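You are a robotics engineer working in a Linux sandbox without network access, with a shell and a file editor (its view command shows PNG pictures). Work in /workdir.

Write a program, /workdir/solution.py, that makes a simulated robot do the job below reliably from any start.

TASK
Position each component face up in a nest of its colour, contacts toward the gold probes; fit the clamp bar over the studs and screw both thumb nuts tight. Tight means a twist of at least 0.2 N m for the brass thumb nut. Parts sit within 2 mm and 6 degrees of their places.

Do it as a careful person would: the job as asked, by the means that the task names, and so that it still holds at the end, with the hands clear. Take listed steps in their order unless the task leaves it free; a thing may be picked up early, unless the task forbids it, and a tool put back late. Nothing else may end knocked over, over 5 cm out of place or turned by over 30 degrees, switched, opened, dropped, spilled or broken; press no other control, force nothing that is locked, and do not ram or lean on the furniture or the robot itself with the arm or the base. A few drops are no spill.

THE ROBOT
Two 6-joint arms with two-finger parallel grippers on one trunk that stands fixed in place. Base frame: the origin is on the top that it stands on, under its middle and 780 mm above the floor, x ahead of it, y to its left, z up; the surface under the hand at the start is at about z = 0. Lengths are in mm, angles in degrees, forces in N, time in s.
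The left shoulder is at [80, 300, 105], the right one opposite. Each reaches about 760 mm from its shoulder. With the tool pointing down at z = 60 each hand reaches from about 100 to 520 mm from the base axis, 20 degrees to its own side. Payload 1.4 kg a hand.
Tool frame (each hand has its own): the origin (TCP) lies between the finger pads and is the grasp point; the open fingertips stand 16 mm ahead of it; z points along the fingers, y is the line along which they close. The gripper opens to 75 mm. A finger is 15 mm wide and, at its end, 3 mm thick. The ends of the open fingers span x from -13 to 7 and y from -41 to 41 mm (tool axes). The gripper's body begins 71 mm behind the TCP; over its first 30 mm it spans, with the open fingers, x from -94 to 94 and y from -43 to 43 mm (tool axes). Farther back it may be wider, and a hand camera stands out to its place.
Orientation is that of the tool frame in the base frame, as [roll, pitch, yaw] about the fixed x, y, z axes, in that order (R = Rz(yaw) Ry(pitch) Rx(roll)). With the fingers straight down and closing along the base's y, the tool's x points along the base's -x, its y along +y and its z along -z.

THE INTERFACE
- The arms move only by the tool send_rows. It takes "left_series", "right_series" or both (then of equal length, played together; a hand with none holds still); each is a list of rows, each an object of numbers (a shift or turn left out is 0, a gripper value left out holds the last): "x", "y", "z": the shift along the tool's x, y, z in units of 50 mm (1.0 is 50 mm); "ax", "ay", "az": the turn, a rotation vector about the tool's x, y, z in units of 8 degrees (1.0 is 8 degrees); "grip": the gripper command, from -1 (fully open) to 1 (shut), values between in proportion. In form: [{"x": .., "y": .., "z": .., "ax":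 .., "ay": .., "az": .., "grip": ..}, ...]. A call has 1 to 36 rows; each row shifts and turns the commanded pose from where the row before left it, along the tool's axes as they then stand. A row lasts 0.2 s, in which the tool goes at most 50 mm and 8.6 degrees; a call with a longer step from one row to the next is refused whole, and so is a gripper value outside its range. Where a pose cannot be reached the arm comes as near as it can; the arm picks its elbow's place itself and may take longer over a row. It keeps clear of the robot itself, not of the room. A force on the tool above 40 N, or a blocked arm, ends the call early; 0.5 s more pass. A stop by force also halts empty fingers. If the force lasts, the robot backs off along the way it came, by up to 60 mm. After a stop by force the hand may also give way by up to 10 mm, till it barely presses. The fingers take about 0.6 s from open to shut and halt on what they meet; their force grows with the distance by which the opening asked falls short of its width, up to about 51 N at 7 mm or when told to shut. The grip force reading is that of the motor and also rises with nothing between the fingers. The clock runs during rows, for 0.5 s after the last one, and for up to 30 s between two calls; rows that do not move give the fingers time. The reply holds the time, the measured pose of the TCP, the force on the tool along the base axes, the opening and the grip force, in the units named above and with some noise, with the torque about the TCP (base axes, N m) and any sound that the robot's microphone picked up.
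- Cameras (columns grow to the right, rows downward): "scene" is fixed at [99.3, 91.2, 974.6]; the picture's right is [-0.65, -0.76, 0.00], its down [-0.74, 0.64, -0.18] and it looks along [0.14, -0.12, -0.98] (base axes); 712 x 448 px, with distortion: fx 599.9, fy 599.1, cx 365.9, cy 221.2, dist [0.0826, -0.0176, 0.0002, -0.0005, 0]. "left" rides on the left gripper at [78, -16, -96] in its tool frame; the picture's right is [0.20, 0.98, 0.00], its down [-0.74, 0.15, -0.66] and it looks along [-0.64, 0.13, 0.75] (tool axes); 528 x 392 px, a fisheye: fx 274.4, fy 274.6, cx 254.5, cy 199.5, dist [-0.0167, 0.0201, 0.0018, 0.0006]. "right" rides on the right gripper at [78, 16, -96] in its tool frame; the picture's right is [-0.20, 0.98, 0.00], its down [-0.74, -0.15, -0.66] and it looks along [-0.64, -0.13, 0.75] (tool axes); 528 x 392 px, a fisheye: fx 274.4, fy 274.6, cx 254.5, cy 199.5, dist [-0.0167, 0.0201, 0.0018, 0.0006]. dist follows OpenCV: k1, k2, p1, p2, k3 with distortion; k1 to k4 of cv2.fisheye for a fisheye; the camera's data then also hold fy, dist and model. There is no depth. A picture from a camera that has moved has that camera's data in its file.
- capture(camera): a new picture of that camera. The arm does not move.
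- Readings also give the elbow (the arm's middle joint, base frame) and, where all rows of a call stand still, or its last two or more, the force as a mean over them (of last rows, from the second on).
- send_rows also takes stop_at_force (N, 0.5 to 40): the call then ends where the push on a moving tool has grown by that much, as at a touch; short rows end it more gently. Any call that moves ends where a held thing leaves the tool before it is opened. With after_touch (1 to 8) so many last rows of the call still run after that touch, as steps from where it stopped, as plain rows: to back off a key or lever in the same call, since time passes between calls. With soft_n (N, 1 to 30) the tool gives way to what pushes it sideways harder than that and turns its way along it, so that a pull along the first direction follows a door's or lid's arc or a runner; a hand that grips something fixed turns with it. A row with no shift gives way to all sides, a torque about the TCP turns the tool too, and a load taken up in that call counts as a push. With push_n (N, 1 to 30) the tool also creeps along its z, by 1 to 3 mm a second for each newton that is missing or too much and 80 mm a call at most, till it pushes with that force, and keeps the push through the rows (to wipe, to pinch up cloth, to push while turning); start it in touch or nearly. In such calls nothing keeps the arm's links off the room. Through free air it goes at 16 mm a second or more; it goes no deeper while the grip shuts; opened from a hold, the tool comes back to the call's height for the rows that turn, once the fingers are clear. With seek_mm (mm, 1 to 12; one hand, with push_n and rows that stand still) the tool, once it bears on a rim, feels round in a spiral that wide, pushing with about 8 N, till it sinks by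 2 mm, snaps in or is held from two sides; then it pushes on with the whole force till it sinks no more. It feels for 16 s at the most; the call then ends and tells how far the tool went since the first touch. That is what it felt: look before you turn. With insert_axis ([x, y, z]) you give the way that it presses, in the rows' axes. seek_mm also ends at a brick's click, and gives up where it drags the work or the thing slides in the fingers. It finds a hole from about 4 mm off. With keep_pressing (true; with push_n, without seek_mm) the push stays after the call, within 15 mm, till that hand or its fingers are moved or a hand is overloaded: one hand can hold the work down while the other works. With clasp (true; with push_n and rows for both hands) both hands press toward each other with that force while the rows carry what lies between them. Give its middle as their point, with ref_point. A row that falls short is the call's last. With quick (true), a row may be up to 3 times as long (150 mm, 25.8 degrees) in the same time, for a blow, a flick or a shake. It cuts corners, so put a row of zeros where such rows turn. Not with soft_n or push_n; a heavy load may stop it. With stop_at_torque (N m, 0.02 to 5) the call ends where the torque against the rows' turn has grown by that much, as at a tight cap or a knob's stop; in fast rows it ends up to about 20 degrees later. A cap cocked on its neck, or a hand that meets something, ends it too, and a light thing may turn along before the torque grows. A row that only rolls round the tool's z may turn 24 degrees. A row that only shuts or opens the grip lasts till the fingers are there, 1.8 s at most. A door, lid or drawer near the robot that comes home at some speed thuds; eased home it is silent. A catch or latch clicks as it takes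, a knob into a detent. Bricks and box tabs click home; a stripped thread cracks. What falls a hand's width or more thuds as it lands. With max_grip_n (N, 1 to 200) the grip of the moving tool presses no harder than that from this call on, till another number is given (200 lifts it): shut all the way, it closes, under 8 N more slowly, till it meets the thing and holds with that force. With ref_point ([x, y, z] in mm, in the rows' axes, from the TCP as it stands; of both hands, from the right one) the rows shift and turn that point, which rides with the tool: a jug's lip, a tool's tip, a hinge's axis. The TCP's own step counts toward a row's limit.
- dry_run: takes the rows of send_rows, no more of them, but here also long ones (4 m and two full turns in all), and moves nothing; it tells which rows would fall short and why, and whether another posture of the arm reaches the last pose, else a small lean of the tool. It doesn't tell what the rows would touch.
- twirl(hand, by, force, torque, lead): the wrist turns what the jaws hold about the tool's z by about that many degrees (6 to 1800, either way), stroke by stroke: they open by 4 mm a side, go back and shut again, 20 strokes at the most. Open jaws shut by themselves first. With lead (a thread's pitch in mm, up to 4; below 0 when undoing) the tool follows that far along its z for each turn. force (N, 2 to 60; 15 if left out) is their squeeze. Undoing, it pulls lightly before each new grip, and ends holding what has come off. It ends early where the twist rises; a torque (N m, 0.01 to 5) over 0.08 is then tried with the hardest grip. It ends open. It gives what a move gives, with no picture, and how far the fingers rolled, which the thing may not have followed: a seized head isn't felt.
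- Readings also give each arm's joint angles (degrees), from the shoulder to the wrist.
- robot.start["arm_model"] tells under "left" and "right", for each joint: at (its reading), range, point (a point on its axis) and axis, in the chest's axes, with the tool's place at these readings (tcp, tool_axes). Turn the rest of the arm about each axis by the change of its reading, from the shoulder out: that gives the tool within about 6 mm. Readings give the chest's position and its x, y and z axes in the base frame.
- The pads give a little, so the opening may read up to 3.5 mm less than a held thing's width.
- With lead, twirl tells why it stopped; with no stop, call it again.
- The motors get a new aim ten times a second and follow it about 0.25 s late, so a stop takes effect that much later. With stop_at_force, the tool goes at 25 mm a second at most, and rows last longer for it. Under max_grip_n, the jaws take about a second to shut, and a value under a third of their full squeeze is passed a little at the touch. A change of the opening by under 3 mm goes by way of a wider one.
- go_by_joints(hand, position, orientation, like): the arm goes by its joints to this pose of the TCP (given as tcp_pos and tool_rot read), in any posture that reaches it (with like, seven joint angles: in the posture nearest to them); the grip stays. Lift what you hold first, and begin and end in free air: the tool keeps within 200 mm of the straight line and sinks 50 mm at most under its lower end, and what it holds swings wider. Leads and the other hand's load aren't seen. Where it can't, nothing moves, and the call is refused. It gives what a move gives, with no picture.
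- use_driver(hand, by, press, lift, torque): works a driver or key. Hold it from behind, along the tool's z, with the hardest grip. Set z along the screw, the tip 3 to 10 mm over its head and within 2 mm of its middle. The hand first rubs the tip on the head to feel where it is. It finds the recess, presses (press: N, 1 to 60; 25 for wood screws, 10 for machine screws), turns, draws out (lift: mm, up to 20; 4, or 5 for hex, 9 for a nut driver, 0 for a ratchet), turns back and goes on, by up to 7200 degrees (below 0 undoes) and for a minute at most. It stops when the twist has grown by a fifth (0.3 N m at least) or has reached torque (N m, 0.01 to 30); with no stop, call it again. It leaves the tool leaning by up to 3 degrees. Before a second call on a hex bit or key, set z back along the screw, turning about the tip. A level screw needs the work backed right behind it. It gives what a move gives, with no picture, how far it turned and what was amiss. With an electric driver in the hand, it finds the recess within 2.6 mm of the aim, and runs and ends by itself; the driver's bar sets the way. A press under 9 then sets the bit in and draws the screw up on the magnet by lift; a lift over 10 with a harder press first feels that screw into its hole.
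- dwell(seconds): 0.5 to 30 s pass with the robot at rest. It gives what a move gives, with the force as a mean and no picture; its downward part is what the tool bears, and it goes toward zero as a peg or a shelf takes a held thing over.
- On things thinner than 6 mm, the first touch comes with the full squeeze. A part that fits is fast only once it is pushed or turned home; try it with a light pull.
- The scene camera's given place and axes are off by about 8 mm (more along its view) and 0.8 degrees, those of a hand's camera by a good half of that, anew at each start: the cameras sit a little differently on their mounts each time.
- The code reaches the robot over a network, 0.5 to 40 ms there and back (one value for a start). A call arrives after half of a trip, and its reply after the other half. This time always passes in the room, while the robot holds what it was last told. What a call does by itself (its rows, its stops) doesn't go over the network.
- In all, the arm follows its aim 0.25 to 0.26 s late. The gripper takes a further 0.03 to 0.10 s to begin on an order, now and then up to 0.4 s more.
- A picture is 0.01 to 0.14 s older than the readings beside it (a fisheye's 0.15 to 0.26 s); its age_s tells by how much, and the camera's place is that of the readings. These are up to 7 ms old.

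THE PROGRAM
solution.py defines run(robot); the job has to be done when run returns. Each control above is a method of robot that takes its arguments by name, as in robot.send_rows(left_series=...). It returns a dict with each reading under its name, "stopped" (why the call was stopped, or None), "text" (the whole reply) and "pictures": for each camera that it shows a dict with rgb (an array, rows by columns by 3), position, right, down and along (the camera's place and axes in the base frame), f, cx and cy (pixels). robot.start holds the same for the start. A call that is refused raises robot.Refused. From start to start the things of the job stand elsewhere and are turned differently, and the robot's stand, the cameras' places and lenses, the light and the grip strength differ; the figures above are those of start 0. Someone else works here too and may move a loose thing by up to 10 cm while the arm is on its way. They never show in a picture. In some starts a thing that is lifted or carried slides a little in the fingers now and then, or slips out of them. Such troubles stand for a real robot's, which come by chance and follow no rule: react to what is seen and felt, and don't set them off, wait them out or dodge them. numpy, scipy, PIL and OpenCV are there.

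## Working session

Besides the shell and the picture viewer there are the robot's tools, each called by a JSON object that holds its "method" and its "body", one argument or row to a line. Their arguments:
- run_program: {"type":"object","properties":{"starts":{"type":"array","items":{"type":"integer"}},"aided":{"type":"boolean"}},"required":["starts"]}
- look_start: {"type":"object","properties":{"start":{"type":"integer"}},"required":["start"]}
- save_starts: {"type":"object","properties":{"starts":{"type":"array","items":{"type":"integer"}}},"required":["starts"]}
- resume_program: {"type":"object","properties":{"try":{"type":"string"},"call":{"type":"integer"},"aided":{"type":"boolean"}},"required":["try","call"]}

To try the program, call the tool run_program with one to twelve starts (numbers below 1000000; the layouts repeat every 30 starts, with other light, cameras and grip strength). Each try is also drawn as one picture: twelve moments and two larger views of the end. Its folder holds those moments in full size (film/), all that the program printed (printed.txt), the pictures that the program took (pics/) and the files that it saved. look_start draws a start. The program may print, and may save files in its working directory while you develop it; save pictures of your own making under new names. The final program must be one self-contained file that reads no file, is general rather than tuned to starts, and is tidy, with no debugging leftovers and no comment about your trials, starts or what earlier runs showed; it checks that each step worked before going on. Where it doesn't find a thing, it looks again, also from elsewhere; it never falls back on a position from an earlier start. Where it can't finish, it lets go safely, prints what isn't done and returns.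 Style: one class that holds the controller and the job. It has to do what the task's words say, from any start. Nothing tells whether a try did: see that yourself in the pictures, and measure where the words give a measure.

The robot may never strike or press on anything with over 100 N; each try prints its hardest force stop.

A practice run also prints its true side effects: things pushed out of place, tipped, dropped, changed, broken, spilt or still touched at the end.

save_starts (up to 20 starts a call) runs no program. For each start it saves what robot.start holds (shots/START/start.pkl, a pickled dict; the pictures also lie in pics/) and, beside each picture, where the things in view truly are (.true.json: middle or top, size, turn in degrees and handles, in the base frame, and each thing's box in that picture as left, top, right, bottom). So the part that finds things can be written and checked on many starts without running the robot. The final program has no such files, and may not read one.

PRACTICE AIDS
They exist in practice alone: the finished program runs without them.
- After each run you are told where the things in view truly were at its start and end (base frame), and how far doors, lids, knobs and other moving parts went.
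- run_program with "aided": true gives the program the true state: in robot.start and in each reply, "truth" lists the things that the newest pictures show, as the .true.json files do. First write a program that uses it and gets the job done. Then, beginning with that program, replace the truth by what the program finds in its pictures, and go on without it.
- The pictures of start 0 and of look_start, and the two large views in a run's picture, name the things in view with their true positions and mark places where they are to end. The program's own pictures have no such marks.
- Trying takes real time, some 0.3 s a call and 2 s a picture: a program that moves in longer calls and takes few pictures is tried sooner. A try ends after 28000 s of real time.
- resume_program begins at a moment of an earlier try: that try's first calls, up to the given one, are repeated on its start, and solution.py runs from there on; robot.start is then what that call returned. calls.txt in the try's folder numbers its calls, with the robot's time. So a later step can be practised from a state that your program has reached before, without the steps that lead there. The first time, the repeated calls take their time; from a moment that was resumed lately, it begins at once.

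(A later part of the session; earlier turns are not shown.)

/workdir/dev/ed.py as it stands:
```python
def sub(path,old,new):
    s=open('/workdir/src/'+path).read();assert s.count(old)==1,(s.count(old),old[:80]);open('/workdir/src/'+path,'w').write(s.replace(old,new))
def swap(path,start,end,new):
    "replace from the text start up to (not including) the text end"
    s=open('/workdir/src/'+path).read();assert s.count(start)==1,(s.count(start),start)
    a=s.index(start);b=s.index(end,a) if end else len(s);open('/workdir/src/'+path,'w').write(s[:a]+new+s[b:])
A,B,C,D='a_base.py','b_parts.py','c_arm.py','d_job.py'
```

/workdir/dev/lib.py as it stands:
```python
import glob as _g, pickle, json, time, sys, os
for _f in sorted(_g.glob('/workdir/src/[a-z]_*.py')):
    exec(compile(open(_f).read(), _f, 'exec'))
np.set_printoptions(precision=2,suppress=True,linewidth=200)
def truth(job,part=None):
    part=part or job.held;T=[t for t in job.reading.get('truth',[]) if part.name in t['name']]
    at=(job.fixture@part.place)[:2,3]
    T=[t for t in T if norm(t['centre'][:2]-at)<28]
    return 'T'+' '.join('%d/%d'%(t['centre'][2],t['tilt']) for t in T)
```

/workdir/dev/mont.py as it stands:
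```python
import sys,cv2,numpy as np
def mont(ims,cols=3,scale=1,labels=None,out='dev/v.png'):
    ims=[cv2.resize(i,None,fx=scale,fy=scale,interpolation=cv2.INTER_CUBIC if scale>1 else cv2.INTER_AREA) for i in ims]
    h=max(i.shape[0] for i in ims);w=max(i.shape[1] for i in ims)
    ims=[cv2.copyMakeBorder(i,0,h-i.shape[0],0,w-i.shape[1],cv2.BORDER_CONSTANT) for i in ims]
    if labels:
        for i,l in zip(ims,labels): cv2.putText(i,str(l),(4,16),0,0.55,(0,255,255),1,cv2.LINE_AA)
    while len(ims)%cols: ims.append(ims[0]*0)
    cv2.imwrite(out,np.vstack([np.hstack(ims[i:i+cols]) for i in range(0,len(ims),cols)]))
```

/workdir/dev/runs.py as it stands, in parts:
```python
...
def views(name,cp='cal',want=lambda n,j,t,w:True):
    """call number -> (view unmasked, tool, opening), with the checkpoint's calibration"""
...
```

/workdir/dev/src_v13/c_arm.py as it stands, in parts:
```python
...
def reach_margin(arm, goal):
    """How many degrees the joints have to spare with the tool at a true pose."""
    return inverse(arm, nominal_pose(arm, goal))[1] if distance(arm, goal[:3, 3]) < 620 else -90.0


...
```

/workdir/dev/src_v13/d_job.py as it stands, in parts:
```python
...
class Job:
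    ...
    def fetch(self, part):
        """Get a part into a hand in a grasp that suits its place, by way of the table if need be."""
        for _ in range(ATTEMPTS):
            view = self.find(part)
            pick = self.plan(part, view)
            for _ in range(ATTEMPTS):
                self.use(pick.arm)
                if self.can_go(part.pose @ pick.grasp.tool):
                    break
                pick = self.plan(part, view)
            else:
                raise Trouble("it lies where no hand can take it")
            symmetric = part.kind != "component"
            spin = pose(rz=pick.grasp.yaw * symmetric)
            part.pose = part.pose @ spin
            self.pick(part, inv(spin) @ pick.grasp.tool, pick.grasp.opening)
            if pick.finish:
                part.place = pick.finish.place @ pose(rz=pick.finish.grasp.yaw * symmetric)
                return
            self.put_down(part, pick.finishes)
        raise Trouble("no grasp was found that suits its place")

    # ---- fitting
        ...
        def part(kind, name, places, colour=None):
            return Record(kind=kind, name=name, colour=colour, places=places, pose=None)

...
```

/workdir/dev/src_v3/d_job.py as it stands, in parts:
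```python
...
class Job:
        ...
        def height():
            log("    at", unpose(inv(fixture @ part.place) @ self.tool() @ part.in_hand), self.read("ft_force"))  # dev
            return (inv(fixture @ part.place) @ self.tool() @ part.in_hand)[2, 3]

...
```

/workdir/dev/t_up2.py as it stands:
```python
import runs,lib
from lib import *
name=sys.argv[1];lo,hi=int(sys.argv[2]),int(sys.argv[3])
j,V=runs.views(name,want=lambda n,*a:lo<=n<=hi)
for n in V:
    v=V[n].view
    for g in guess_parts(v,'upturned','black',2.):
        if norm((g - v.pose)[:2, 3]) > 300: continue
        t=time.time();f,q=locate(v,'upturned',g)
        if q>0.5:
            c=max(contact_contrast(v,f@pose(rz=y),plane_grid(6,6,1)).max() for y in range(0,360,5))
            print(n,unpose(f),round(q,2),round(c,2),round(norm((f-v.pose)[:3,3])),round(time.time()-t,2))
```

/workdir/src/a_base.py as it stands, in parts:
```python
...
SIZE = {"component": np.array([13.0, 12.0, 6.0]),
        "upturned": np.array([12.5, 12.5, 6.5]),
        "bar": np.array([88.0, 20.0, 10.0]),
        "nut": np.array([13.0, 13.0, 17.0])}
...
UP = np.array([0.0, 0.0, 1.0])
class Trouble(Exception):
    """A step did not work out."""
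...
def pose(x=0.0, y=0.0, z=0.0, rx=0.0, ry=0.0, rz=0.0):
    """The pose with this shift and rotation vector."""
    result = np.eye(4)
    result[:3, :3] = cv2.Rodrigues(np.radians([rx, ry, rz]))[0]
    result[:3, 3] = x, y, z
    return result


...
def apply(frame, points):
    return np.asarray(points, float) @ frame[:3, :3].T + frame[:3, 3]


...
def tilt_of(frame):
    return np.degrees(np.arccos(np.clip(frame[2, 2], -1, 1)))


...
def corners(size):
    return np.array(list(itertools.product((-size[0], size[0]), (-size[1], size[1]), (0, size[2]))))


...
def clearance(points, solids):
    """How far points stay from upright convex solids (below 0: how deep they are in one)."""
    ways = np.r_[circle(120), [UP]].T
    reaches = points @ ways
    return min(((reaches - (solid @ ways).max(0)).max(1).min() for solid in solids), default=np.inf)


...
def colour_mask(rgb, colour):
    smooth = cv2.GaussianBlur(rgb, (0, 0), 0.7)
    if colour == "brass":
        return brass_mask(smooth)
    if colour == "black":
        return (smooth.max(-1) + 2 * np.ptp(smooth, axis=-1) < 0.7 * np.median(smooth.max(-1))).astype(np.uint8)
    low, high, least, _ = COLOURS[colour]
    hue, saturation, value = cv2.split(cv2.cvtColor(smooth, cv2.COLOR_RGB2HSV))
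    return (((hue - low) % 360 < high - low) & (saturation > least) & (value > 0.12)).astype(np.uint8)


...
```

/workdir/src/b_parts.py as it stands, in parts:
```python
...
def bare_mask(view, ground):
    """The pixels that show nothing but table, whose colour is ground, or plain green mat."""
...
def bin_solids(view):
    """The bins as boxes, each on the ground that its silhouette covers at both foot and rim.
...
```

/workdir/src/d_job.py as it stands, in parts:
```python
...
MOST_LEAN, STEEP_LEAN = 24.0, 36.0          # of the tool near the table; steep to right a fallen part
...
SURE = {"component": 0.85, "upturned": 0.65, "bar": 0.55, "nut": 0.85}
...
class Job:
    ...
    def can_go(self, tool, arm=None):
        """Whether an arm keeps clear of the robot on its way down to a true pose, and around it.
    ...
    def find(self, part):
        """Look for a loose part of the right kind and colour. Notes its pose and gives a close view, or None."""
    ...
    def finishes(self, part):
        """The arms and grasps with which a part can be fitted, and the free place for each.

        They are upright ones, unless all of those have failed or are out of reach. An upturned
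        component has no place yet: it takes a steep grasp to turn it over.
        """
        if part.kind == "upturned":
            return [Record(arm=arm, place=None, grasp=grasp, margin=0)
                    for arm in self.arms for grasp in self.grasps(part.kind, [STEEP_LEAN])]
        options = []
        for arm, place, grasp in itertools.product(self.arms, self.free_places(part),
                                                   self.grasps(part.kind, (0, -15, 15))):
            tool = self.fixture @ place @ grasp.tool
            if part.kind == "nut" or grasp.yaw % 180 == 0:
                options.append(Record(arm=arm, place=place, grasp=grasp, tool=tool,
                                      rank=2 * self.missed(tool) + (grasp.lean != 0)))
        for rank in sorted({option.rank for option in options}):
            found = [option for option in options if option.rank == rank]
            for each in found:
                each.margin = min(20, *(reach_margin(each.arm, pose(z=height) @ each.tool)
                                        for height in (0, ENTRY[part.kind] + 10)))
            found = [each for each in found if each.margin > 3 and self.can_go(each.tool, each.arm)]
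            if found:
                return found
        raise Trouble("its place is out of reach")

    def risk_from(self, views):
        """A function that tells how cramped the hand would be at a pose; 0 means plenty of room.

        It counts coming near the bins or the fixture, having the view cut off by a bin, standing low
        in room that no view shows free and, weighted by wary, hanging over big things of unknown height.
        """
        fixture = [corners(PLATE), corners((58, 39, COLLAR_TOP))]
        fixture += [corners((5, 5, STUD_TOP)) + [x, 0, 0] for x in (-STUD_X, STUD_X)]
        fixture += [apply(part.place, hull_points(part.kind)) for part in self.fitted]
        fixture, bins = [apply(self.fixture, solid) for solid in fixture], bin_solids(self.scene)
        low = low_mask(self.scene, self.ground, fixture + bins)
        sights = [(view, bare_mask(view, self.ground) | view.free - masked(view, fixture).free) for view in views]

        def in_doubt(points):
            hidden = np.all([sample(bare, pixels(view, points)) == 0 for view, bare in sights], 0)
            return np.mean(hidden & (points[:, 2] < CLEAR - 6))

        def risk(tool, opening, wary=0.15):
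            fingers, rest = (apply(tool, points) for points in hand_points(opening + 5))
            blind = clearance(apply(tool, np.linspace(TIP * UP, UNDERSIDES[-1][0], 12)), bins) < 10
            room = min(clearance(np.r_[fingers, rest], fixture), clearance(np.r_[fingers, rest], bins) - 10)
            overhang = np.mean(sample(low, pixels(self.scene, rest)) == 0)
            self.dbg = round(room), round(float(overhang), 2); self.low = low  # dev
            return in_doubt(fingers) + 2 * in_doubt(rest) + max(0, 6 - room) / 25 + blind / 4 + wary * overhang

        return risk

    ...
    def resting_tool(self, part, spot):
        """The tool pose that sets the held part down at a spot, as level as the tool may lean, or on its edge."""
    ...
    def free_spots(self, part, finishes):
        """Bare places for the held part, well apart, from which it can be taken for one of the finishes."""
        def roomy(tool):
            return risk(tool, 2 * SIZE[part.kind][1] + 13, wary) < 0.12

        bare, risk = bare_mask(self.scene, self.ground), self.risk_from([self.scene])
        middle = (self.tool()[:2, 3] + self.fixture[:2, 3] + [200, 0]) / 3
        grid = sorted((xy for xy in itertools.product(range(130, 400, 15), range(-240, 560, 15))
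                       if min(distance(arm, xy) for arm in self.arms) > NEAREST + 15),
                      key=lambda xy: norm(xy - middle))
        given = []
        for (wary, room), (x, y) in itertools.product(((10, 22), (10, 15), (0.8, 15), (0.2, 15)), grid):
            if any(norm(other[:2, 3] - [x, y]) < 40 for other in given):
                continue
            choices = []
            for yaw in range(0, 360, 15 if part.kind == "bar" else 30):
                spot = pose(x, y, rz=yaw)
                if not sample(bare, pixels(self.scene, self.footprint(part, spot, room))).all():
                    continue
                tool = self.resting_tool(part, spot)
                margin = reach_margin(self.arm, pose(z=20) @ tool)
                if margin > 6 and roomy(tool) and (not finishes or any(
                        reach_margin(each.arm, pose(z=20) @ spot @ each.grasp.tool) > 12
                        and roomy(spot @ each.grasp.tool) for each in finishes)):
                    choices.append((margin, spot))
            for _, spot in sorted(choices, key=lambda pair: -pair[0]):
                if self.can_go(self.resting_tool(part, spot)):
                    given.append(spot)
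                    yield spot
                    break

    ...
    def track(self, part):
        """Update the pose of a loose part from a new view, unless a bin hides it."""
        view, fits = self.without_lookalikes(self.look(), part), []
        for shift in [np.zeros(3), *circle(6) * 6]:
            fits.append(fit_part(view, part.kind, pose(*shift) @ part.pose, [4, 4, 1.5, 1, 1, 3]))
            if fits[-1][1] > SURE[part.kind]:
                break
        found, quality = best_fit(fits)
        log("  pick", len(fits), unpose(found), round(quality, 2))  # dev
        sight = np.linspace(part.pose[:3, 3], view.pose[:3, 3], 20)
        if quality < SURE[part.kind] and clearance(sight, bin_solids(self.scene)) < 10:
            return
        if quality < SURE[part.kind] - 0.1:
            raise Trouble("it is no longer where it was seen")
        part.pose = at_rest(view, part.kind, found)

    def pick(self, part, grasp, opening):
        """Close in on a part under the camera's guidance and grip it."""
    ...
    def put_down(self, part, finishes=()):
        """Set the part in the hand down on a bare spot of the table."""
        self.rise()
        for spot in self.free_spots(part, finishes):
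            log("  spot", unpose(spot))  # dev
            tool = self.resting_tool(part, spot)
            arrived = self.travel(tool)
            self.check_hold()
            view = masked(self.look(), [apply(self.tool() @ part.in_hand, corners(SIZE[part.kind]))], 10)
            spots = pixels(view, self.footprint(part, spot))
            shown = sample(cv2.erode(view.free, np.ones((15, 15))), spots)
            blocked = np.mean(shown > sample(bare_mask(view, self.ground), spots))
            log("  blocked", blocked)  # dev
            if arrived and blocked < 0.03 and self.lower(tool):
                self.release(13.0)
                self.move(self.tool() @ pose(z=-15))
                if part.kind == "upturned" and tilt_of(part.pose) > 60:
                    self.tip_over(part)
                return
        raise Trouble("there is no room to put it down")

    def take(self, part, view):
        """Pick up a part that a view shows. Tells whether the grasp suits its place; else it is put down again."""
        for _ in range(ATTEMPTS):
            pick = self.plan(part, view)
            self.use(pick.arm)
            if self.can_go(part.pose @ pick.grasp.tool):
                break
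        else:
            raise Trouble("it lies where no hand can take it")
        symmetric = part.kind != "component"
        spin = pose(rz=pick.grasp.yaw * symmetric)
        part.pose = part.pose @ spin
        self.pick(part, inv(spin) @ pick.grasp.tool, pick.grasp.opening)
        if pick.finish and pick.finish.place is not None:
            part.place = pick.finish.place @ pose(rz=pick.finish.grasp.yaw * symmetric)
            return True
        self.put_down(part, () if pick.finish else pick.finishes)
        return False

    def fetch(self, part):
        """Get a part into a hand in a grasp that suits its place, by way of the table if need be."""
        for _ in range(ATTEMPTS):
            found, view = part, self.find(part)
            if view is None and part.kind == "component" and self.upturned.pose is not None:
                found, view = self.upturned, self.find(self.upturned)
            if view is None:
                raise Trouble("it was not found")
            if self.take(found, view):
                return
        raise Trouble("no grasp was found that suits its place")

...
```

```bash
cd /workdir && cp dev/built_v13.py solution.py; for s in 30 33 37 41 44 47; do echo == $s; grep -e TRUTH -e FLIPPED -e TROUBLE -e STOP -e chosen -e "spot " -e check -e Error -e cpu runs/049_start$s/out.txt | cut -c1-150 | head -30; done
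```

```text
== 30
[37 46]   chosen ('l', 180, 0, 0, 0, 0, 12, 0.2, (14, 0.45), 20, 11)
[84 94]   check yellow component [ 1.04 -0.16  0.91  0.1   0.04 -0.18] 0.93 T29/0
[90 100]   chosen ('l', 90, 0, 0, 0, 0, 24, 0.28, (62, 0.92), None, -22)
[106 116]   spot [ 280. -150.    0.    0.    0.  180.]
[115 148] FLIPPED 0
[150 198]   chosen ('r', 180, 36.0, 0, 0, 0, 24, 0.0, (41, 0.0), 0, 28)
[165 214]   spot [ 310. -225.    0.    0.    0.   30.]
[174 228]   TRUTH edge [('yellow component', [304.0, -223.0, 13.0], 90)]
[183 240]   TRUTH tipped [('yellow component', [302.0, -224.0, 13.0], 101)]
[183 240] FLIPPED 1
[245 313]   chosen ('r', 90, 36.0, 0, 0, 0, 32, 0.01, (20, 0.0), 0, 27)
[256 328] TROUBLE seating a yellow component it is no longer where it was seen
[322 412]   chosen ('r', 180, 36.0, 0, 0, 0, 18, 0.08, (119, 0.08), 0, 16)
[328 424] TROUBLE seating a yellow component the hand did not get to it
[393 505]   chosen ('r', 180, 36.0, 0, 0, 0, 35, 0.03, (17, 0.0), 0, -6)
[407 526] TROUBLE seating a yellow component it is not in the fingers
[471 608]   chosen ('r', 270, 0, 0, 0, 0, 33, 0.03, (86, 0.2), None, 15)
[480 620] TROUBLE seating a yellow component the hand did not get to it
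[546 701]   chosen ('r', 90, 0, 0, 0, 0, 25, 0.05, (54, 0.01), None, 13)
[560 721] TROUBLE seating a yellow component there is no room to put it down
[564 752]   spot [ 265. -165.    0.    0.    0.  120.]
[633 840]   chosen ('r', 180, 36.0, 0, 0, 0, 27, 0.01, (54, 0.01), 0, 27)
[640 850] TROUBLE seating a yellow component it is no longer where it was seen
[710 941]   chosen ('r', 270, 36.0, 0, 0, 0, 23, 0.01, (101, 0.0), 0, 26)
[727 961]   spot [ 325. -135.    0.    0.    0.   90.]
[736 981]   TRUTH edge [('yellow component', [323.0, -136.0, 12.0], 90)]
[744 991]   TRUTH tipped []
[759 1009]   chosen ('r', 180, 0, 0, 0, 0, 30, 0.03, (43, 0.21), 20, 40)
[767 1018] TROUBLE seating a yellow component the hand did not get to it
[778 1032]   chosen ('r', 270, 0, 0, 0, 0, 31, 0.03, (26, 0.07), None, 15)
== 33
[37 47]   chosen ('l', 180, 0, 0, 0, 0, 33, 0.29, (66, 0.93), 20, 2)
[79 89]   check yellow component [-0.2   0.2  -0.56  1.03  1.13 -0.53] 0.97 T29/0
[84 96]   chosen ('l', 90, 0, 0, 0, 0, 30, 0.04, (12, 0.23), None, 14)
[98 108]   spot [ 265.   15.    0.   -0.   -0. -150.]
[105 133] FLIPPED 0
[110 139]   chosen ('r', 180, 36.0, 0, 0, 0, 21, 0.01, (26, 0.08), 0, 18)
[152 190]   spot [280. -75.   0.   0.   0.   0.]
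[161 209]   TRUTH edge [('yellow component', [284.0, -83.0, 13.0], 90)]
[168 218]   TRUTH tipped [('yellow component', [271.0, -83.0, 3.0], 180)]
[168 218] FLIPPED 1
[234 306]   chosen ('r', 0, 0, 0, 0, 0, 35, 0.02, (85, 0.11), None, 17)
[251 328] TROUBLE seating a yellow component there is no room to put it down
[256 352]   spot [280. -60.   0.   0.   0. 150.]
[328 447]   chosen ('r', 180, 36.0, 0, 0, 0, 17, 0.24, (97, 0.19), 0, -8)
[330 455] STOP stopped in row 12 (right hand): the arm was blocked; the commanded pose is now the measured one []
[333 458] STOP stopped in row 5 (right hand): the arm was blocked (forearm on something outside); the commanded pose is now the measured one []
[333 458] TROUBLE seating a yellow component the hand did not get to it
[400 544]   chosen ('r', 180, 0, 0, 0, 0, 20, 0.04, (55, 0.01), None, 11)
[414 564] TROUBLE seating a yellow component there is no room to put it down
[418 587]   spot [280. -60.   0.   0.   0. 150.]
[488 680]   chosen ('r', 270, 0, 0, 0, 0, 33, 0.03, (41, 0.22), None, 15)
[496 692] TROUBLE seating a yellow component the hand did not get to it
[565 780]   chosen ('l', 180, 0, 0, 0, 0, 20, 0.04, (48, 0.14), None, 2)
[582 809] TROUBLE seating a yellow component there is no room to put it down
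[587 829]   spot [265.   0.   0.  -0.  -0. -90.]
[655 914]   chosen ('r', 180, 0, 0, 0, 0, 30, 0.03, (18, 0.0), None, 15)
[669 932] TROUBLE seating a yellow component it is not in the fingers
[738 1024]   chosen ('r', 270, 0, 0, 0, 0, 31, 0.04, (22, 0.17), None, 14)
[755 1047] TROUBLE seating a yellow component there is no room to put it down
[760 1082]   spot [280. -60.   0.   0.   0. 150.]
== 37
[40 47]   chosen ('l', 180, 0, 0, 0, 0, 17, 0.11, (38, 0.46), 16, 27)
[47 56] TROUBLE seating a blue component it is no longer where it was seen
[66 77]   chosen ('l', 270, 0, 0, 0, 0, 31, 0.05, (46, 0.19), None, 12)
[82 91]   spot [130.  15.   0.   0.   0. -60.]
[98 114]   chosen ('l', 0, 0, 0, 0, 0, 29, 0.01, (6, 0.0), 17, 43)
[143 158]   check blue component [-0.39  0.38 -0.44 -0.01  0.64  0.13] 0.96 T29/0
[150 164]   chosen ('l', 0, 0, 0, 0, 0, 28, 0.04, (11, 0.0), None, 13)
[165 180]   spot [ 130. -120.    0.    0.    0.  -30.]
[172 195] FLIPPED 0
[177 200]   chosen ('r', 180, 36.0, 0, 0, 0, 21, 0.02, (16, 0.01), 0, 18)
[211 239]   chosen ('r', 180, 0, 0, 0, 0, 28, 0.0, (12, 0.0), None, 20)
[226 262]   spot [ 280. -210.    0.    0.    0.  -60.]
[233 282] FLIPPED 0
[239 288]   chosen ('r', 180, 36.0, 0, 0, 0, 15, 0.01, (34, 0.05), 0, 27)
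[241 292] STOP stopped in row 11 (right hand): the arm was blocked; the commanded pose is now the measured one []
[244 294] STOP stopped in row 3 (right hand): the arm was blocked; the commanded pose is now the measured one []
[244 294] TROUBLE seating a blue component the hand did not get to it
[253 306]   chosen ('r', 180, 36.0, 0, 0, 0, 15, 0.01, (35, 0.03), 0, -4)
[256 310] STOP stopped in row 11 (right hand): the arm was blocked; the commanded pose is now the measured one []
[259 313] STOP stopped in row 3 (right hand): the arm was blocked; the commanded pose is now the measured one []
[259 313] TROUBLE seating a blue component the hand did not get to it
[269 325]   chosen ('r', 0, 0, 0, 0, 0, 26, 0.01, (12, 0.03), None, 18)
[284 341]   spot [ 130. -135.    0.    0.    0.  120.]
[292 353] FLIPPED 0
[298 359]   chosen ('r', 0, 36.0, 0, 0, 0, 12, 0.0, (10, 0.0), 0, 28)
[320 376]   spot [280. -15.   0.   0.   0. 120.]
[329 396]   TRUTH edge [('blue component', [288.0, -19.0, 13.0], 90)]
[337 406]   TRUTH tipped [('blue component', [295.0, -31.0, 3.0], 180)]
[337 406] FLIPPED 1
[403 487]   chosen ('r', 0, 0, 0, 0, 0, 24, 0.03, (6, 0.04), None, 16)
== 41
[39 48]   chosen ('l', 0, 0, 0, 0, 0, 32, 0.06, (21, 0.26), 20, 36)
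[57 69] STOP stopped in row 4 (left hand): the held thing left the tool; the commanded pose is now the measured one []
[60 71] TROUBLE seating a yellow component it is not in the fingers
[70 88]   check yellow component [ 3.81  1.09  0.82  0.03 -9.21 -4.53] 0.98 T31/7
[70 88]   check yellow component [-0.7  -1.45 -0.58 -2.97 -2.44 -3.29] 0.0 T
[77 91]   chosen ('l', 180, 0, 0, 0, 0, 16, 0.4, (-4, 0.0), 20, -17)
[125 146]   check yellow component [-0.1  -0.15 -0.32  0.98  0.66 -1.31] 0.97 T29/0
[130 152]   chosen ('l', 180, 0, 0, 0, 0, 33, 0.0, (31, 0.0), None, 20)
[147 170]   spot [130.  60.   0.   0.   0. -30.]
[154 182] FLIPPED 0
[161 187]   chosen ('l', 270, 36.0, 0, 0, 0, 12, 0.02, (24, 0.0), 0, 25)
[176 204]   spot [ 160. -105.    0.    0.    0.    0.]
[185 217]   TRUTH edge [('yellow component', [150.0, -90.0, 12.0], 90)]
[193 227]   TRUTH tipped [('yellow component', [136.0, -90.0, 3.0], 180)]
[193 227] FLIPPED 1
[280 340]   chosen ('l', 180, 36.0, 0, 0, 0, 26, 0.01, (56, 0.05), 0, 19)
[286 347]   chosen ('l', 0, 0, 0, 0, 0, 27, 0.0, (27, 0.0), None, 20)
[304 369]   spot [130.  60.   0.   0.   0. -30.]
[367 451]   chosen ('l', 180, 36.0, 0, 0, 0, 21, 0.0, (62, 0.0), 0, 20)
[372 460]   chosen ('l', 90, 36.0, 0, 0, 0, 11, 0.01, (34, 0.0), 0, 25)
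[381 473] TROUBLE seating a yellow component it is no longer where it was seen
[441 560]   chosen ('l', 90, 36.0, 0, 0, 0, 20, 0.0, (62, 0.0), 0, 20)
[447 568]   chosen ('l', 270, 0, 0, 0, 0, 37, 0.0, (15, 0.0), None, 20)
[466 589]   spot [ 130.  -75.    0.   -0.   -0. -150.]
[532 677]   chosen ('r', 180, 0, 0, 0, 0, 33, 0.01, (29, 0.0), None, 19)
[551 696]   spot [130.  45.   0.   0.   0. -30.]
[618 782]   chosen ('l', 180, 36.0, 0, 0, 0, 22, 0.0, (49, 0.03), 0, 19)
[624 791]   chosen ('l', 90, 36.0, 0, 0, 0, 8, 0.03, (22, 0.0), 0, 20)
[632 804] TROUBLE seating a yellow component it is no longer where it was seen
[696 894]   chosen ('l', 90, 36.0, 0, 0, 0, 22, 0.0, (49, 0.03), 0, 19)
== 44
[43 50]   chosen ('l', 0, 0, 0, 0, 0, 29, 0.05, (47, 0.2), 20, 38)
[87 91]   check red component [ 0.17  0.02 -0.71 -0.11 -0.18 -0.36] 0.92 T29/0
[93 97]   chosen ('l', 90, -23, 0, 7, 0, 28, 0.48, (6, 0.54), None, -67)
[110 124]   spot [175. 120.   0.   0.   0.  30.]
[117 135] FLIPPED 0
[122 141]   chosen ('l', 270, 36.0, 0, 0, 0, 27, 0.0, (38, 0.0), 0, 28)
[136 155]   spot [145. -45.   0.   0.   0. -60.]
[145 168]   TRUTH edge [('red component', [151.0, -45.0, 12.0], 90)]
[153 179]   TRUTH tipped [('red component', [143.0, -30.0, 3.0], 180)]
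[153 179] FLIPPED 1
[236 285]   chosen ('l', 180, 36.0, 0, 0, 0, 5, 0.04, (156, 0.07), 0, 7)
[242 294]   chosen ('l', 0, 0, 0, 0, 0, 16, 0.0, (81, 0.0), None, 20)
[254 309] TROUBLE seating a red component the hand did not get to it
[319 393]   chosen ('l', 180, 36.0, 0, 0, 0, 8, 0.03, (153, 0.09), 0, 12)
[325 401]   chosen ('l', 180, 0, 0, 0, 0, 28, 0.01, (83, 0.05), None, 19)
[344 424]   spot [175. 120.   0.  -0.  -0. -90.]
[409 506]   chosen ('l', 180, 36.0, 0, 0, 0, 23, 0.05, (31, 0.0), 0, 13)
[415 514]   chosen ('l', 270, 0, 0, 0, 0, 31, 0.0, (21, 0.0), None, 20)
[431 533] TROUBLE seating a red component it is not in the fingers
[495 617]   chosen ('l', 180, 36.0, 0, 0, 0, 24, 0.06, (36, 0.0), 0, 11)
[501 627]   chosen ('l', 90, 36.0, 0, 0, 0, 5, 0.18, (2, 0.0), 0, -6)
[512 642] TROUBLE seating a red component it is no longer where it was seen
[576 731]   chosen ('l', 180, 36.0, 0, 0, 0, 24, 0.07, (36, 0.0), 0, 10)
[583 740]   chosen ('l', 270, -15, 0, 0, 0, 35, 0.0, (19, 0.0), None, 15)
[599 758]   spot [ 130.  -75.    0.   -0.   -0. -150.]
[667 845]   chosen ('r', 0, 36.0, 0, 0, 0, 7, 0.0, (190, 0.0), 0, 23)
[685 864]   spot [145. 105.   0.   0.   0.  90.]
[694 878]   TRUTH edge [('red component', [151.0, 99.0, 13.0], 90)]
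[702 889]   TRUTH tipped []
[710 896]   chosen ('l', 180, 0, 0, 0, 0, 30, 0.0, (61, 0.0), 20, 37)
== 47
[39 48]   chosen ('l', 0, 0, 0, 0, 0, 36, 0.17, (3, 0.15), 16, 18)
[81 91]   check blue component [-0.47  0.01  0.61  0.76 -0.19  0.85] 0.91 T29/0
[99 97]   chosen ('l', 270, 23, -33, -7, 0, 22, 0.24, (0, 0.0), None, -97)
[114 125]   spot [130.  60.   0.   0.   0. -30.]
[118 134]   spot [ 145. -135.    0.   -0.   -0. -150.]
[125 151]   spot [130. 120.   0.   0.   0. -60.]
[130 162]   spot [ 355. -150.    0.    0.    0.   90.]
[133 181] TROUBLE seating a blue component there is no room to put it down
[137 193]   spot [160.  60.   0.   0.   0. -60.]
[142 201]   spot [130.  30.   0.   0.   0. -30.]
[150 204]   spot [ 160. -120.    0.   -0.   -0. -150.]
[155 213]   spot [175. -45.   0.  -0.  -0. -90.]
[161 222]   spot [145. 135.   0.   0.   0. -60.]
[166 231]   spot [130.  90.   0.   0.   0. -30.]
[186 258]   chosen ('l', 0, 36.0, 0, 0, 0, 31, 0.1, (69, 0.0), 0, 13)
[200 273]   spot [ 145.  -60.    0.   -0.   -0. -120.]
[209 287]   TRUTH edge [('blue component', [140.0, -45.0, 13.0], 90)]
[217 298]   TRUTH tipped [('blue component', [152.0, -25.0, 3.0], 180)]
[217 298] FLIPPED 1
[304 408]   chosen ('r', 0, 0, 0, 0, 0, 27, 0.02, (18, 0.0), None, 17)
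[315 420] TROUBLE seating a blue component the hand did not get to it
[404 550] TROUBLE seating a blue component it was not found
[496 678]   chosen ('r', 0, -15, 0, 0, 0, 45, 0.0, (23, 0.0), None, 15)
[503 687] TROUBLE seating a blue component it is no longer where it was seen
[572 773]   chosen ('r', 270, 0, 0, 0, 0, 28, 0.04, (18, 0.07), None, 14)
[590 794]   spot [ 145. -120.    0.    0.    0.  180.]
[660 885]   chosen ('l', 0, 36.0, 0, 0, 0, 25, 0.0, (61, 0.0), 0, 20)
[666 892]   chosen ('l', 90, 0, 0, 0, 0, 17, 0.0, (31, 0.0), None, 19)
[685 916]   spot [130.  60.   0.   0.   0. -30.]
[752 1005]   chosen ('l', 180, 36.0, 0, 0, 0, 10, 0.0, (89, 0.0), 0, 18)
```

```bash
cd /workdir && export W=150; dev/lg 049_start47 99 186 settle | grep -v plan; echo; dev/lg 049_start47 300 316; dev/lg 049_start47 496 504;  dev/lg 049_start44 236 255; dev/lg 049_start44 415 432;  dev/lg 049_start41 364 382
```

```text
[99 97]   chosen ('l', 270, 23, -33, -7, 0, 22, 0.24, (0, 0.0), None, -97)
[103 114]   pick 1 [242.92 341.81  -6.74   0.48   3.36 -91.66] 0.95
[106 116]   pick 1 [242.9  338.54  -7.68  -0.15  -0.63 -91.88] 0.96
[109 118]   pick 1 [243.48 337.29  -7.39   0.24  -0.45 -91.82] 0.96
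[111 122]   width 25.0 20.7
[112 124]    SYNC [-0.47 -0.14 -4.34  0.27 -0.11 -0.07]
[114 125]   spot [130.  60.   0.   0.   0. -30.]
[117 134]   blocked 0.030864197530864196
[118 134]   spot [ 145. -135.    0.   -0.   -0. -150.]
[121 151]   blocked 0.040123456790123455
[122 151]    dry 5, 6, 7, 8, 9, 10, 11 (row 2: the arm would meet the robot's body; short by 56.0 mm and 0.0 degrees; another posture of the arm reach
[123 151]    dry  mm and 4.0 degrees; no clear posture reaches the last pose from here; it does with the tool turned by [-13.0, 5.0, -4.0] degrees abo
[124 151]    dry mm and 11.0 degrees; no clear posture reaches the last pose from here; it does with the tool turned by [-12.0, 9.0, -1.0] degrees abo
[125 151]   spot [130. 120.   0.   0.   0. -60.]
[125 151]    SYNC [-0.81  2.32  1.96 -0.06  0.12  0.41]
[129 162]   blocked 0.040123456790123455
[130 162]   spot [ 355. -150.    0.    0.    0.   90.]
[133 181]   blocked 0.033950617283950615
[133 181] TROUBLE seating a blue component there is no room to put it down
[136 193] scene [269.62 -69.01   0.     0.     0.    89.71]
[136 193] bins [(array([291., 299.]), array([443., 401.])), (array([286., 427.]), array([449., 530.]))]
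[137 193]   spot [160.  60.   0.   0.   0. -60.]
[141 201]   blocked 0.043209876543209874
[142 201]   spot [130.  30.   0.   0.   0. -30.]
[145 204]   blocked 0.040123456790123455
[146 204]    dry mm and 0.0 degrees; no clear posture reaches the last pose from here; it does with the tool turned by [-4.0, -14.0, -3.0] degrees abo
[147 204]    dry  mm and 1.0 degrees; no clear posture reaches the last pose from here; it does with the tool turned by [-13.0, 5.0, -4.0] degrees abo
[148 204]    dry mm and 1.0 degrees; no clear posture reaches the last pose from here; it does with the tool turned by [-13.0, -6.0, -5.0] degrees abo
[149 204]    dry mm and 0.0 degrees; no clear posture reaches the last pose from here; it does with the tool turned by [-13.0, -6.0, -5.0] degrees abo
[150 204]   spot [ 160. -120.    0.   -0.   -0. -150.]
[153 213]   blocked 0.033950617283950615
[154 213]    dry  mm and 0.0 degrees; no clear posture reaches the last pose from here; it does with the tool turned by [-1.0, -15.0, 1.0] degrees abo
[155 213]   spot [175. -45.   0.  -0.  -0. -90.]
[158 222]   blocked 0.033950617283950615
[159 222]    dry mm and 0.0 degrees; no clear posture reaches the last pose from here; it does with the tool turned by [-13.0, -6.0, -5.0] degrees abo
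[160 222]    dry .0 mm and 0.0 degrees; no clear posture reaches the last pose from here; it does with the tool turned by [8.0, 12.0, 5.0] degrees abo
[161 222]   spot [145. 135.   0.   0.   0. -60.]
[164 231]   blocked 0.033950617283950615
[165 231]    dry  and 22.0 degrees; no clear posture reaches the last pose from here; it does with the tool turned by [-11.0, -10.0, -3.0] degrees abo
[166 231]   spot [130.  90.   0.   0.   0. -30.]
[166 231]    SYNC [ 1.77  1.3   3.43  0.09 -0.02 -0.32]
[170 235]   blocked 0.024691358024691357
[171 237]   lower [-0.68  0.06 12.34] [-0.1, -1.6, 0.3]
[172 239]   lower [-0.65  2.28  2.34] [0.0, 0.9, 1.3]
[174 241] FIT blue component
[178 247]   lookout [243.91 337.33  -5.  ] left
[178 247]   scene guesses [([650.0, 192.0], 0.95)]
[181 251] scene [269.81 -69.02   0.     0.     0.    90.13]
[181 251] bins [(array([289., 299.]), array([443., 402.])), (array([287., 429.]), array([449., 529.]))]
[181 251]   scene guesses [([650.0, 192.0], 0.95), ([127.0, 102.0], 0.76)]
[185 258]   lookout [127.34 101.7    2.18] left
[185 258]    cand [124.85 102.64   3.74   2.91   1.04  28.  ] 0.93
[185 258]    cand [124.86 102.63   3.73   2.91   1.04  28.  ] 0.93
[185 258]    cand [124.83 102.6    3.6    3.42   1.48  28.  ] 0.93
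[186 258]   chosen ('l', 0, 36.0, 0, 0, 0, 31, 0.1, (69, 0.0), 0, 13)

[302 408]   lookout [151.64 -52.6   21.19] right
[302 408]    cand [160.04 -34.31  -0.43   0.08   0.23  59.04] 0.94
[302 408]    cand [ 153.57  -46.21   14.74  -34.91  -20.41 -111.85] 0.67
[302 408]   plan [('r', 90, 36.0, 0, 0, 0, 15, 0.24, (40, 0.27), 0, -8), ('l', 0, 36.0, 0, 0, 0, 4, 0.19, (4, 0.0), 0, -17), ('r', 270, 36.0, 0, 0, 0,
[303 408]    dry mm and 0.0 degrees; no clear posture reaches the last pose from here; it does with the tool turned by [-4.0, 26.0, -14.0] degrees abo
[303 408]   plan [('r', 0, 0, 0, 0, 0, 27, 0.02, (18, 0.0), None, 17), ('r', 0, -15, 0, 0, 0, 44, 0.01, (23, 0.0), None, 14), ('l', 180, 0, 0, 0, 0, 3
[304 408]   chosen ('r', 0, 0, 0, 0, 0, 27, 0.02, (18, 0.0), None, 17)
[308 414]   pick 1 [162.91 -33.12  -6.21   0.26  -0.76  59.32] 0.97
[311 416]   pick 1 [164.25 -31.46  -7.23   0.9   -0.18  60.57] 0.94
[314 419]   pick 1 [162.14 -32.06  -4.4   -0.76  -0.5   60.55] 0.87
[315 420] TROUBLE seating a blue component the hand did not get to it
[316 422]    SYNC [-0.06  1.53 -3.2  -0.   -0.4   0.  ]
[496 678]   chosen ('r', 0, -15, 0, 0, 0, 45, 0.0, (23, 0.0), None, 15)
[500 684]   pick 1 [164.26 -29.84  -7.16   0.8    0.2   60.28] 0.94
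[503 687]   pick 7 [166.63 -26.65 -15.74  -3.51   8.13  62.94] -0.23
[503 687] TROUBLE seating a blue component it is no longer where it was seen
[504 689]    SYNC [-0.89  1.53 -4.13 -0.02 -0.3  -0.09]
[236 285]    dry  mm and 7.0 degrees; no clear posture reaches the last pose from here; it does with the tool turned by [7.0, 27.0, -12.0] degrees abo
[236 285]   chosen ('l', 180, 36.0, 0, 0, 0, 5, 0.04, (156, 0.07), 0, 7)
[236 285]    SYNC [-4.07  0.96 -0.45  0.31 -0.19 -0.11]
[240 294]    dry mm and 6.0 degrees; no clear posture reaches the last pose from here; it does with the tool turned by [-1.0, -13.0, -7.0] degrees abo
[240 294]   plan [('l', 180, 36.0, 0, 0, 0, 5, 0.04, (156, 0.07), 0, 15), ('r', 90, 36.0, 0, 0, 0, 3, 0.02, (123, 0.17), 0, 8), ('r', 270, 36.0, 0, 0,
[241 294]    dry mm and 6.0 degrees; no clear posture reaches the last pose from here; it does with the tool turned by [-1.0, -13.0, -7.0] degrees abo
[241 294]   plan [('l', 0, 0, 0, 0, 0, 16, 0.0, (81, 0.0), None, 20), ('l', 180, 0, 0, 0, 0, 27, 0.01, (85, 0.05), None, 19), ('l', 270, 0, 0, 0, 0, 2
[242 294]   chosen ('l', 0, 0, 0, 0, 0, 16, 0.0, (81, 0.0), None, 20)
[247 304]   pick 1 [138.66 -29.09  -2.6   -0.89   0.18  33.24] 0.93
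[250 306]   pick 1 [140.86 -27.22  -2.63  -0.11   0.28  29.8 ] 0.93
[253 308]   pick 1 [140.43 -28.92  -0.82  -0.78  -0.27  29.14] 0.91
[254 309] TROUBLE seating a red component the hand did not get to it
[255 311]    SYNC [-0.51 -1.82 -4.35  0.63  0.01 -0.2 ]
[415 514]   chosen ('l', 270, 0, 0, 0, 0, 31, 0.0, (21, 0.0), None, 20)
[417 520]    SYNC [-3.92  1.86 -0.89 -0.28 -0.21  0.07]
[421 523]   pick 1 [175.44 120.77  -1.21  -0.32   0.76 -87.67] 0.96
[424 526]   pick 1 [175.05 118.52  -2.03  -3.36   0.37 -88.87] 0.96
[427 528]   pick 1 [172.57 123.5    7.78  -4.25   2.57 -88.33] 0.75
[428 529]    settle [-1.29 -1.27  1.53 -0.1   0.32 -0.18]
[429 530]    settle [ 0.21 -0.55  0.81 -0.14  0.18  0.33]
[430 532]   width 0.0 40.1
[431 533] TROUBLE seating a red component it is not in the fingers
[364 447]   lookout [ 194.99 -139.13  100.  ] right
[364 447]    cand [ 243.71  -84.72   23.2     2.17    0.17 -168.48] 0.98
[364 447]    cand [ 244.67  -83.81   21.98    2.71    0.48 -168.54] 0.98
[364 447]    cand [ 242.77  -85.61   24.42    1.56   -0.19 -168.41] 0.98
[364 447]    cand [ 238.4   -89.55   29.94   -2.08    1.99 -166.03] 0.97
[364 447]    cand [ 219.36 -100.     36.96  -13.59    7.13  -96.59] 0.79
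[367 451]   lookout [129.75  59.65   2.4 ] right
[367 451]    cand [125.82  66.6   -1.64  -0.1    0.54 -28.92] 0.94
[367 451]    cand [125.77  66.64  -1.61   0.28   0.46  61.04] 0.94
[367 451]    cand [125.72  66.33  -1.19  -0.99   0.23 -29.62] 0.94
[367 451]   plan [('l', 180, 36.0, 0, 0, 0, 21, 0.0, (62, 0.0), 0, 20), ('l', 90, 36.0, 0, 0, 0, 11, 0.01, (34, 0.0), 0, 17), ('l', 270, 36.0, 0, 0, 0
[367 451]   chosen ('l', 180, 36.0, 0, 0, 0, 21, 0.0, (62, 0.0), 0, 20)
[370 460]    dry mm and 0.0 degrees; no clear posture reaches the last pose from here; it does with the tool turned by [-13.0, -6.0, -5.0] degrees abo
[370 460]   plan [('l', 180, 36.0, 0, 0, 0, 21, 0.0, (62, 0.0), 0, 28), ('l', 90, 36.0, 0, 0, 0, 11, 0.01, (34, 0.0), 0, 25), ('l', 270, 36.0, 0, 0, 0
[371 460]    dry mm and 0.0 degrees; no clear posture reaches the last pose from here; it does with the tool turned by [-13.0, -6.0, -5.0] degrees abo
[372 460]   chosen ('l', 90, 36.0, 0, 0, 0, 11, 0.01, (34, 0.0), 0, 25)
[374 465]    SYNC [ 2.86  0.46 -0.67 -0.16  0.2   0.32]
[378 470]   pick 1 [125.72  63.72  -5.64  -1.14  -0.02  60.69] 0.94
[381 473]   pick 7 [125.56  65.69 -13.4    0.72  -0.04  60.71] 0.15
[381 473] TROUBLE seating a yellow component it is no longer where it was seen
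```

```bash
cd /workdir/dev && cat > t_up3.py <<'E'
import runs,lib
from lib import *
from mont import mont
ims=[];lab=[]
for a in sys.argv[1:]:
    name,ns=a.split(':');ns=[int(x) for x in ns.split(',')]
    j,V=runs.views(name,want=lambda n,*a:n in ns)
    for n in V:
        v=V[n].view;im=(v.rgb.clip(0,1)**.7*255).astype(np.uint8)[...,::-1].copy();m=colour_mask(v.rgb,'black')
        cv2.drawContours(im,cv2.findContours(m,1,1)[0],-1,(255,0,255),1);cv2.drawContours(im,cv2.findContours(v.free,1,1)[0],-1,(0,255,0),1)
        ims.append(im[20:300,80:440]);lab.append(name[-2:]+':%d'%n)
mont(ims,4,1.3,lab,'v.png')
E
python3 t_up3.py 049_start47:117,311,314,503 049_start44:253,427 049_start41:378,381
```

```text
(no output)
```

View /workdir/dev/v.png

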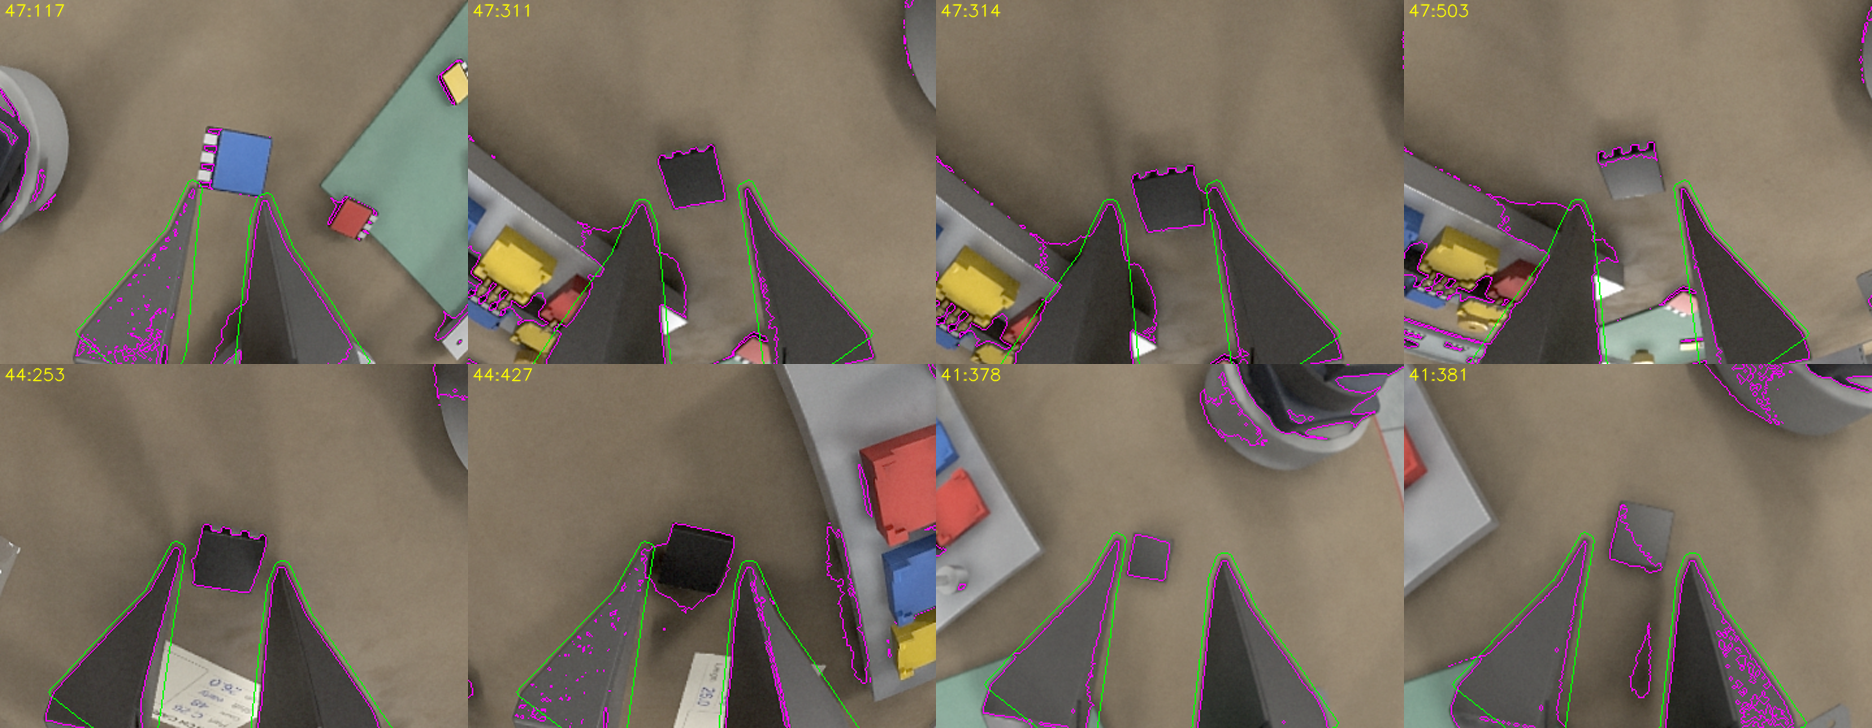

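```bash
cd /workdir/dev && python3 - <<'E'
from ed import *
sub(A,'''        return (smooth.max(-1) + 2 * np.ptp(smooth, axis=-1) < 0.7 * np.median(smooth.max(-1))).astype(np.uint8)
''','''        value = smooth.max(-1)
        return ((value < 0.75 * np.median(value)) & (smooth.min(-1) > 0.87 * value - 0.012)).astype(np.uint8)
''')
sub(A,'"upturned": np.array([12.5, 12.5, 6.5])','"upturned": np.array([12.2, 12.2, 6.0])')
sub(D,'''        """Update the pose of a loose part from a new view, unless a bin hides it."""''','''        """Update the pose of a loose part from a new view, unless a bin hides it or glare its black back."""''')
sub(D,'''        if quality < SURE[part.kind] and clearance(sight, bin_solids(self.scene)) < 10:
            return
''','''        hidden = quality < SURE[part.kind] and clearance(sight, bin_solids(self.scene)) < 10
        if hidden or (part.kind == "upturned" and quality < 0.85):
            return
''')
sub(D,'Record(arm=arm, place=None, grasp=grasp, margin=0)','Record(arm=arm, place=pose(), grasp=grasp, margin=0)')
sub(D,'''        if pick.finish and pick.finish.place is not None:
            part.place = pick.finish.place @ pose(rz=pick.finish.grasp.yaw * symmetric)
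            return True
        self.put_down(part, () if pick.finish else pick.finishes)
        return False
''','''        if pick.finish:
            part.place = pick.finish.place @ pose(rz=pick.finish.grasp.yaw * symmetric)
        else:
            self.put_down(part, pick.finishes)
        return pick.finish is not None
''')
swap(D,'            found, view = part, self.find(part)','        raise Trouble("no grasp was found','''            view = self.find(part)
            if view is None and part.kind == "component" and self.upturned.pose is not None:
                self.fetch(self.upturned)
                self.put_down(self.upturned)
            elif view is None:
                raise Trouble("it was not found")
            elif self.take(part, view):
                return
''')
sub(D,'corners(SIZE[part.kind]))], 10)','corners(SIZE[part.kind] + [6, 3, 0]))], 8)')
sub(D,'''            self.dbg = round(room)''','''            jutting = 180 - tilt_of(tool) > MOST_LEAN + 1 and apply(tool, -220 * UP)[0] > 330
            self.dbg = round(room)''')
sub(D,'''            return in_doubt(fingers) + 2 * in_doubt(rest) + max(0, 6 - room) / 25 + blind / 4 + wary * overhang
''','''            return (in_doubt(fingers) + 2 * in_doubt(rest) + max(0, 6 - room) / 25 + blind / 4 + jutting
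                    + wary * overhang)
''')
sub(D,'''        It counts coming near the bins or the fixture, having the view cut off by a bin, standing low
        in room that no view shows free and, weighted by wary, hanging over big things of unknown height.
''','''        It counts coming near the bins or the fixture, having the view cut off by a bin, standing low
        in room that no view shows free, leaning the wrist far out toward the back of the bench and,
        weighted by wary, hanging over big things of unknown height.
''')
swap(D,'''                if margin > 6 and roomy(tool) and (not finishes or any(''','''                    given.append(spot)''','''                if margin > 6 and roomy(tool):
                    choices.append((margin, spot))
            for _, spot in sorted(choices, key=lambda pair: -pair[0]):
                if (not finishes or any(suits(each.arm, spot @ each.grasp.tool) for each in finishes)) \\
                        and self.can_go(self.resting_tool(part, spot)):
''')
sub(D,'''        bare, risk = bare_mask(self.scene, self.ground), self.risk_from([self.scene])
''','''        def suits(arm, tool):
            return reach_margin(arm, pose(z=20) @ tool) > 12 and roomy(tool) and self.can_go(tool, arm)

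        bare, risk = bare_mask(self.scene, self.ground), self.risk_from([self.scene])
''')
sub(D,'''                if (not finishes or any(suits(each.arm, spot @ each.grasp.tool) for each in finishes)) \\
                        and self.can_go(self.resting_tool(part, spot)):
''','''                useful = not finishes or any(suits(each.arm, spot @ each.grasp.tool) for each in finishes)
                if useful and self.can_go(self.resting_tool(part, spot)):
''')
E
python3 t_up3.py 049_start47:117,311,314,503 049_start44:253,427 049_start41:378,381; python3 t_up2.py 046_start54 300 330; cd ..; export W=170; dev/lg 049_start33 230 260 settle; dev/lg 049_start30 759 768
```

```text
307 [289.74  84.56   0.26   0.18   0.3   -1.22] 0.71 0.08 218 0.27
311 [293.3   82.93  -0.45  -0.96   0.65  -4.95] 0.6 0.1 241 0.25
318 [291.34  82.85   0.39  -0.45   0.25  -3.18] 0.75 0.1 221 0.26
321 [290.98  84.35   0.96   0.05   0.35  -2.99] 0.72 0.1 212 0.27
324 [292.19  83.62  -0.3   -0.45   0.27  -4.87] 0.71 0.09 193 0.29
[230 295]   lookout [272.39 -74.7   23.07] right
[230 295]   scene guesses [([357.0, -296.0], 0.81), ([265.0, -230.0], 0.82), ([401.0, -295.0], 0.84), ([356.0, -263.0], 0.76), ([313.0, -230.0], 0.83), ([356.0, -195.0], 
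[233 306]   lookout [266.17 -73.33   1.86] right
[233 306]    cand [264.51 -73.04  -1.22   0.64   0.21   3.48] 0.87
[233 306]    cand [264.47 -73.13  -1.12   0.21   0.15   3.14] 0.87
[233 306]   plan [('r', 180, 36.0, 0, 0, 0, 7, 0.27, (88, 0.0), 0, -17), ('l', 180, 36.0, 0, 0, 0, 27, 0.27, (88, 0.0), 0, -20), ('r', 270, 36.0, 0, 0, 0, 6, 1.17, (115, 
[233 306]   plan [('r', 0, 0, 0, 0, 0, 35, 0.02, (85, 0.11), None, 17), ('r', 90, 15, 0, 0, 0, 22, 0.03, (32, 0.05), None, 10), ('r', 0, -15, 0, 0, 0, 47, 0.03, (85, 0.06
[234 306]   chosen ('r', 0, 0, 0, 0, 0, 35, 0.02, (85, 0.11), None, 17)
[238 314]   pick 1 [270.11 -75.58 -11.54  -0.85  -0.26   0.45] 0.95
[241 317]   pick 1 [269.25 -75.55  -8.42  -0.37  -0.22  -0.81] 0.95
[244 319]   pick 1 [269.45 -75.91  -7.54   0.86   0.18   0.84] 0.93
[249 325]   width 23.2 23.7
[250 327]    SYNC [-0.08  0.49 -4.26 -0.14 -0.34 -0.02]
[251 328] TROUBLE seating a yellow component there is no room to put it down
[255 352] scene [213.62 112.     0.     0.     0.    -0.01]
[255 352] bins [(array([227., 480.]), array([381., 585.])), (array([227., 613.]), array([383., 716.]))]
[256 352]   spot [280. -60.   0.   0.   0. 150.]
[260 362]   blocked 0.0
[759 1009]   chosen ('r', 180, 0, 0, 0, 0, 30, 0.03, (43, 0.21), 20, 40)
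[763 1014]   pick 1 [ 326.64 -153.92   -3.21   -0.76    0.03  172.95] 0.99
[766 1017]   pick 1 [ 326.52 -153.35   -3.35    0.22    1.28  172.83] 0.99
[767 1018] TROUBLE seating a yellow component the hand did not get to it
```

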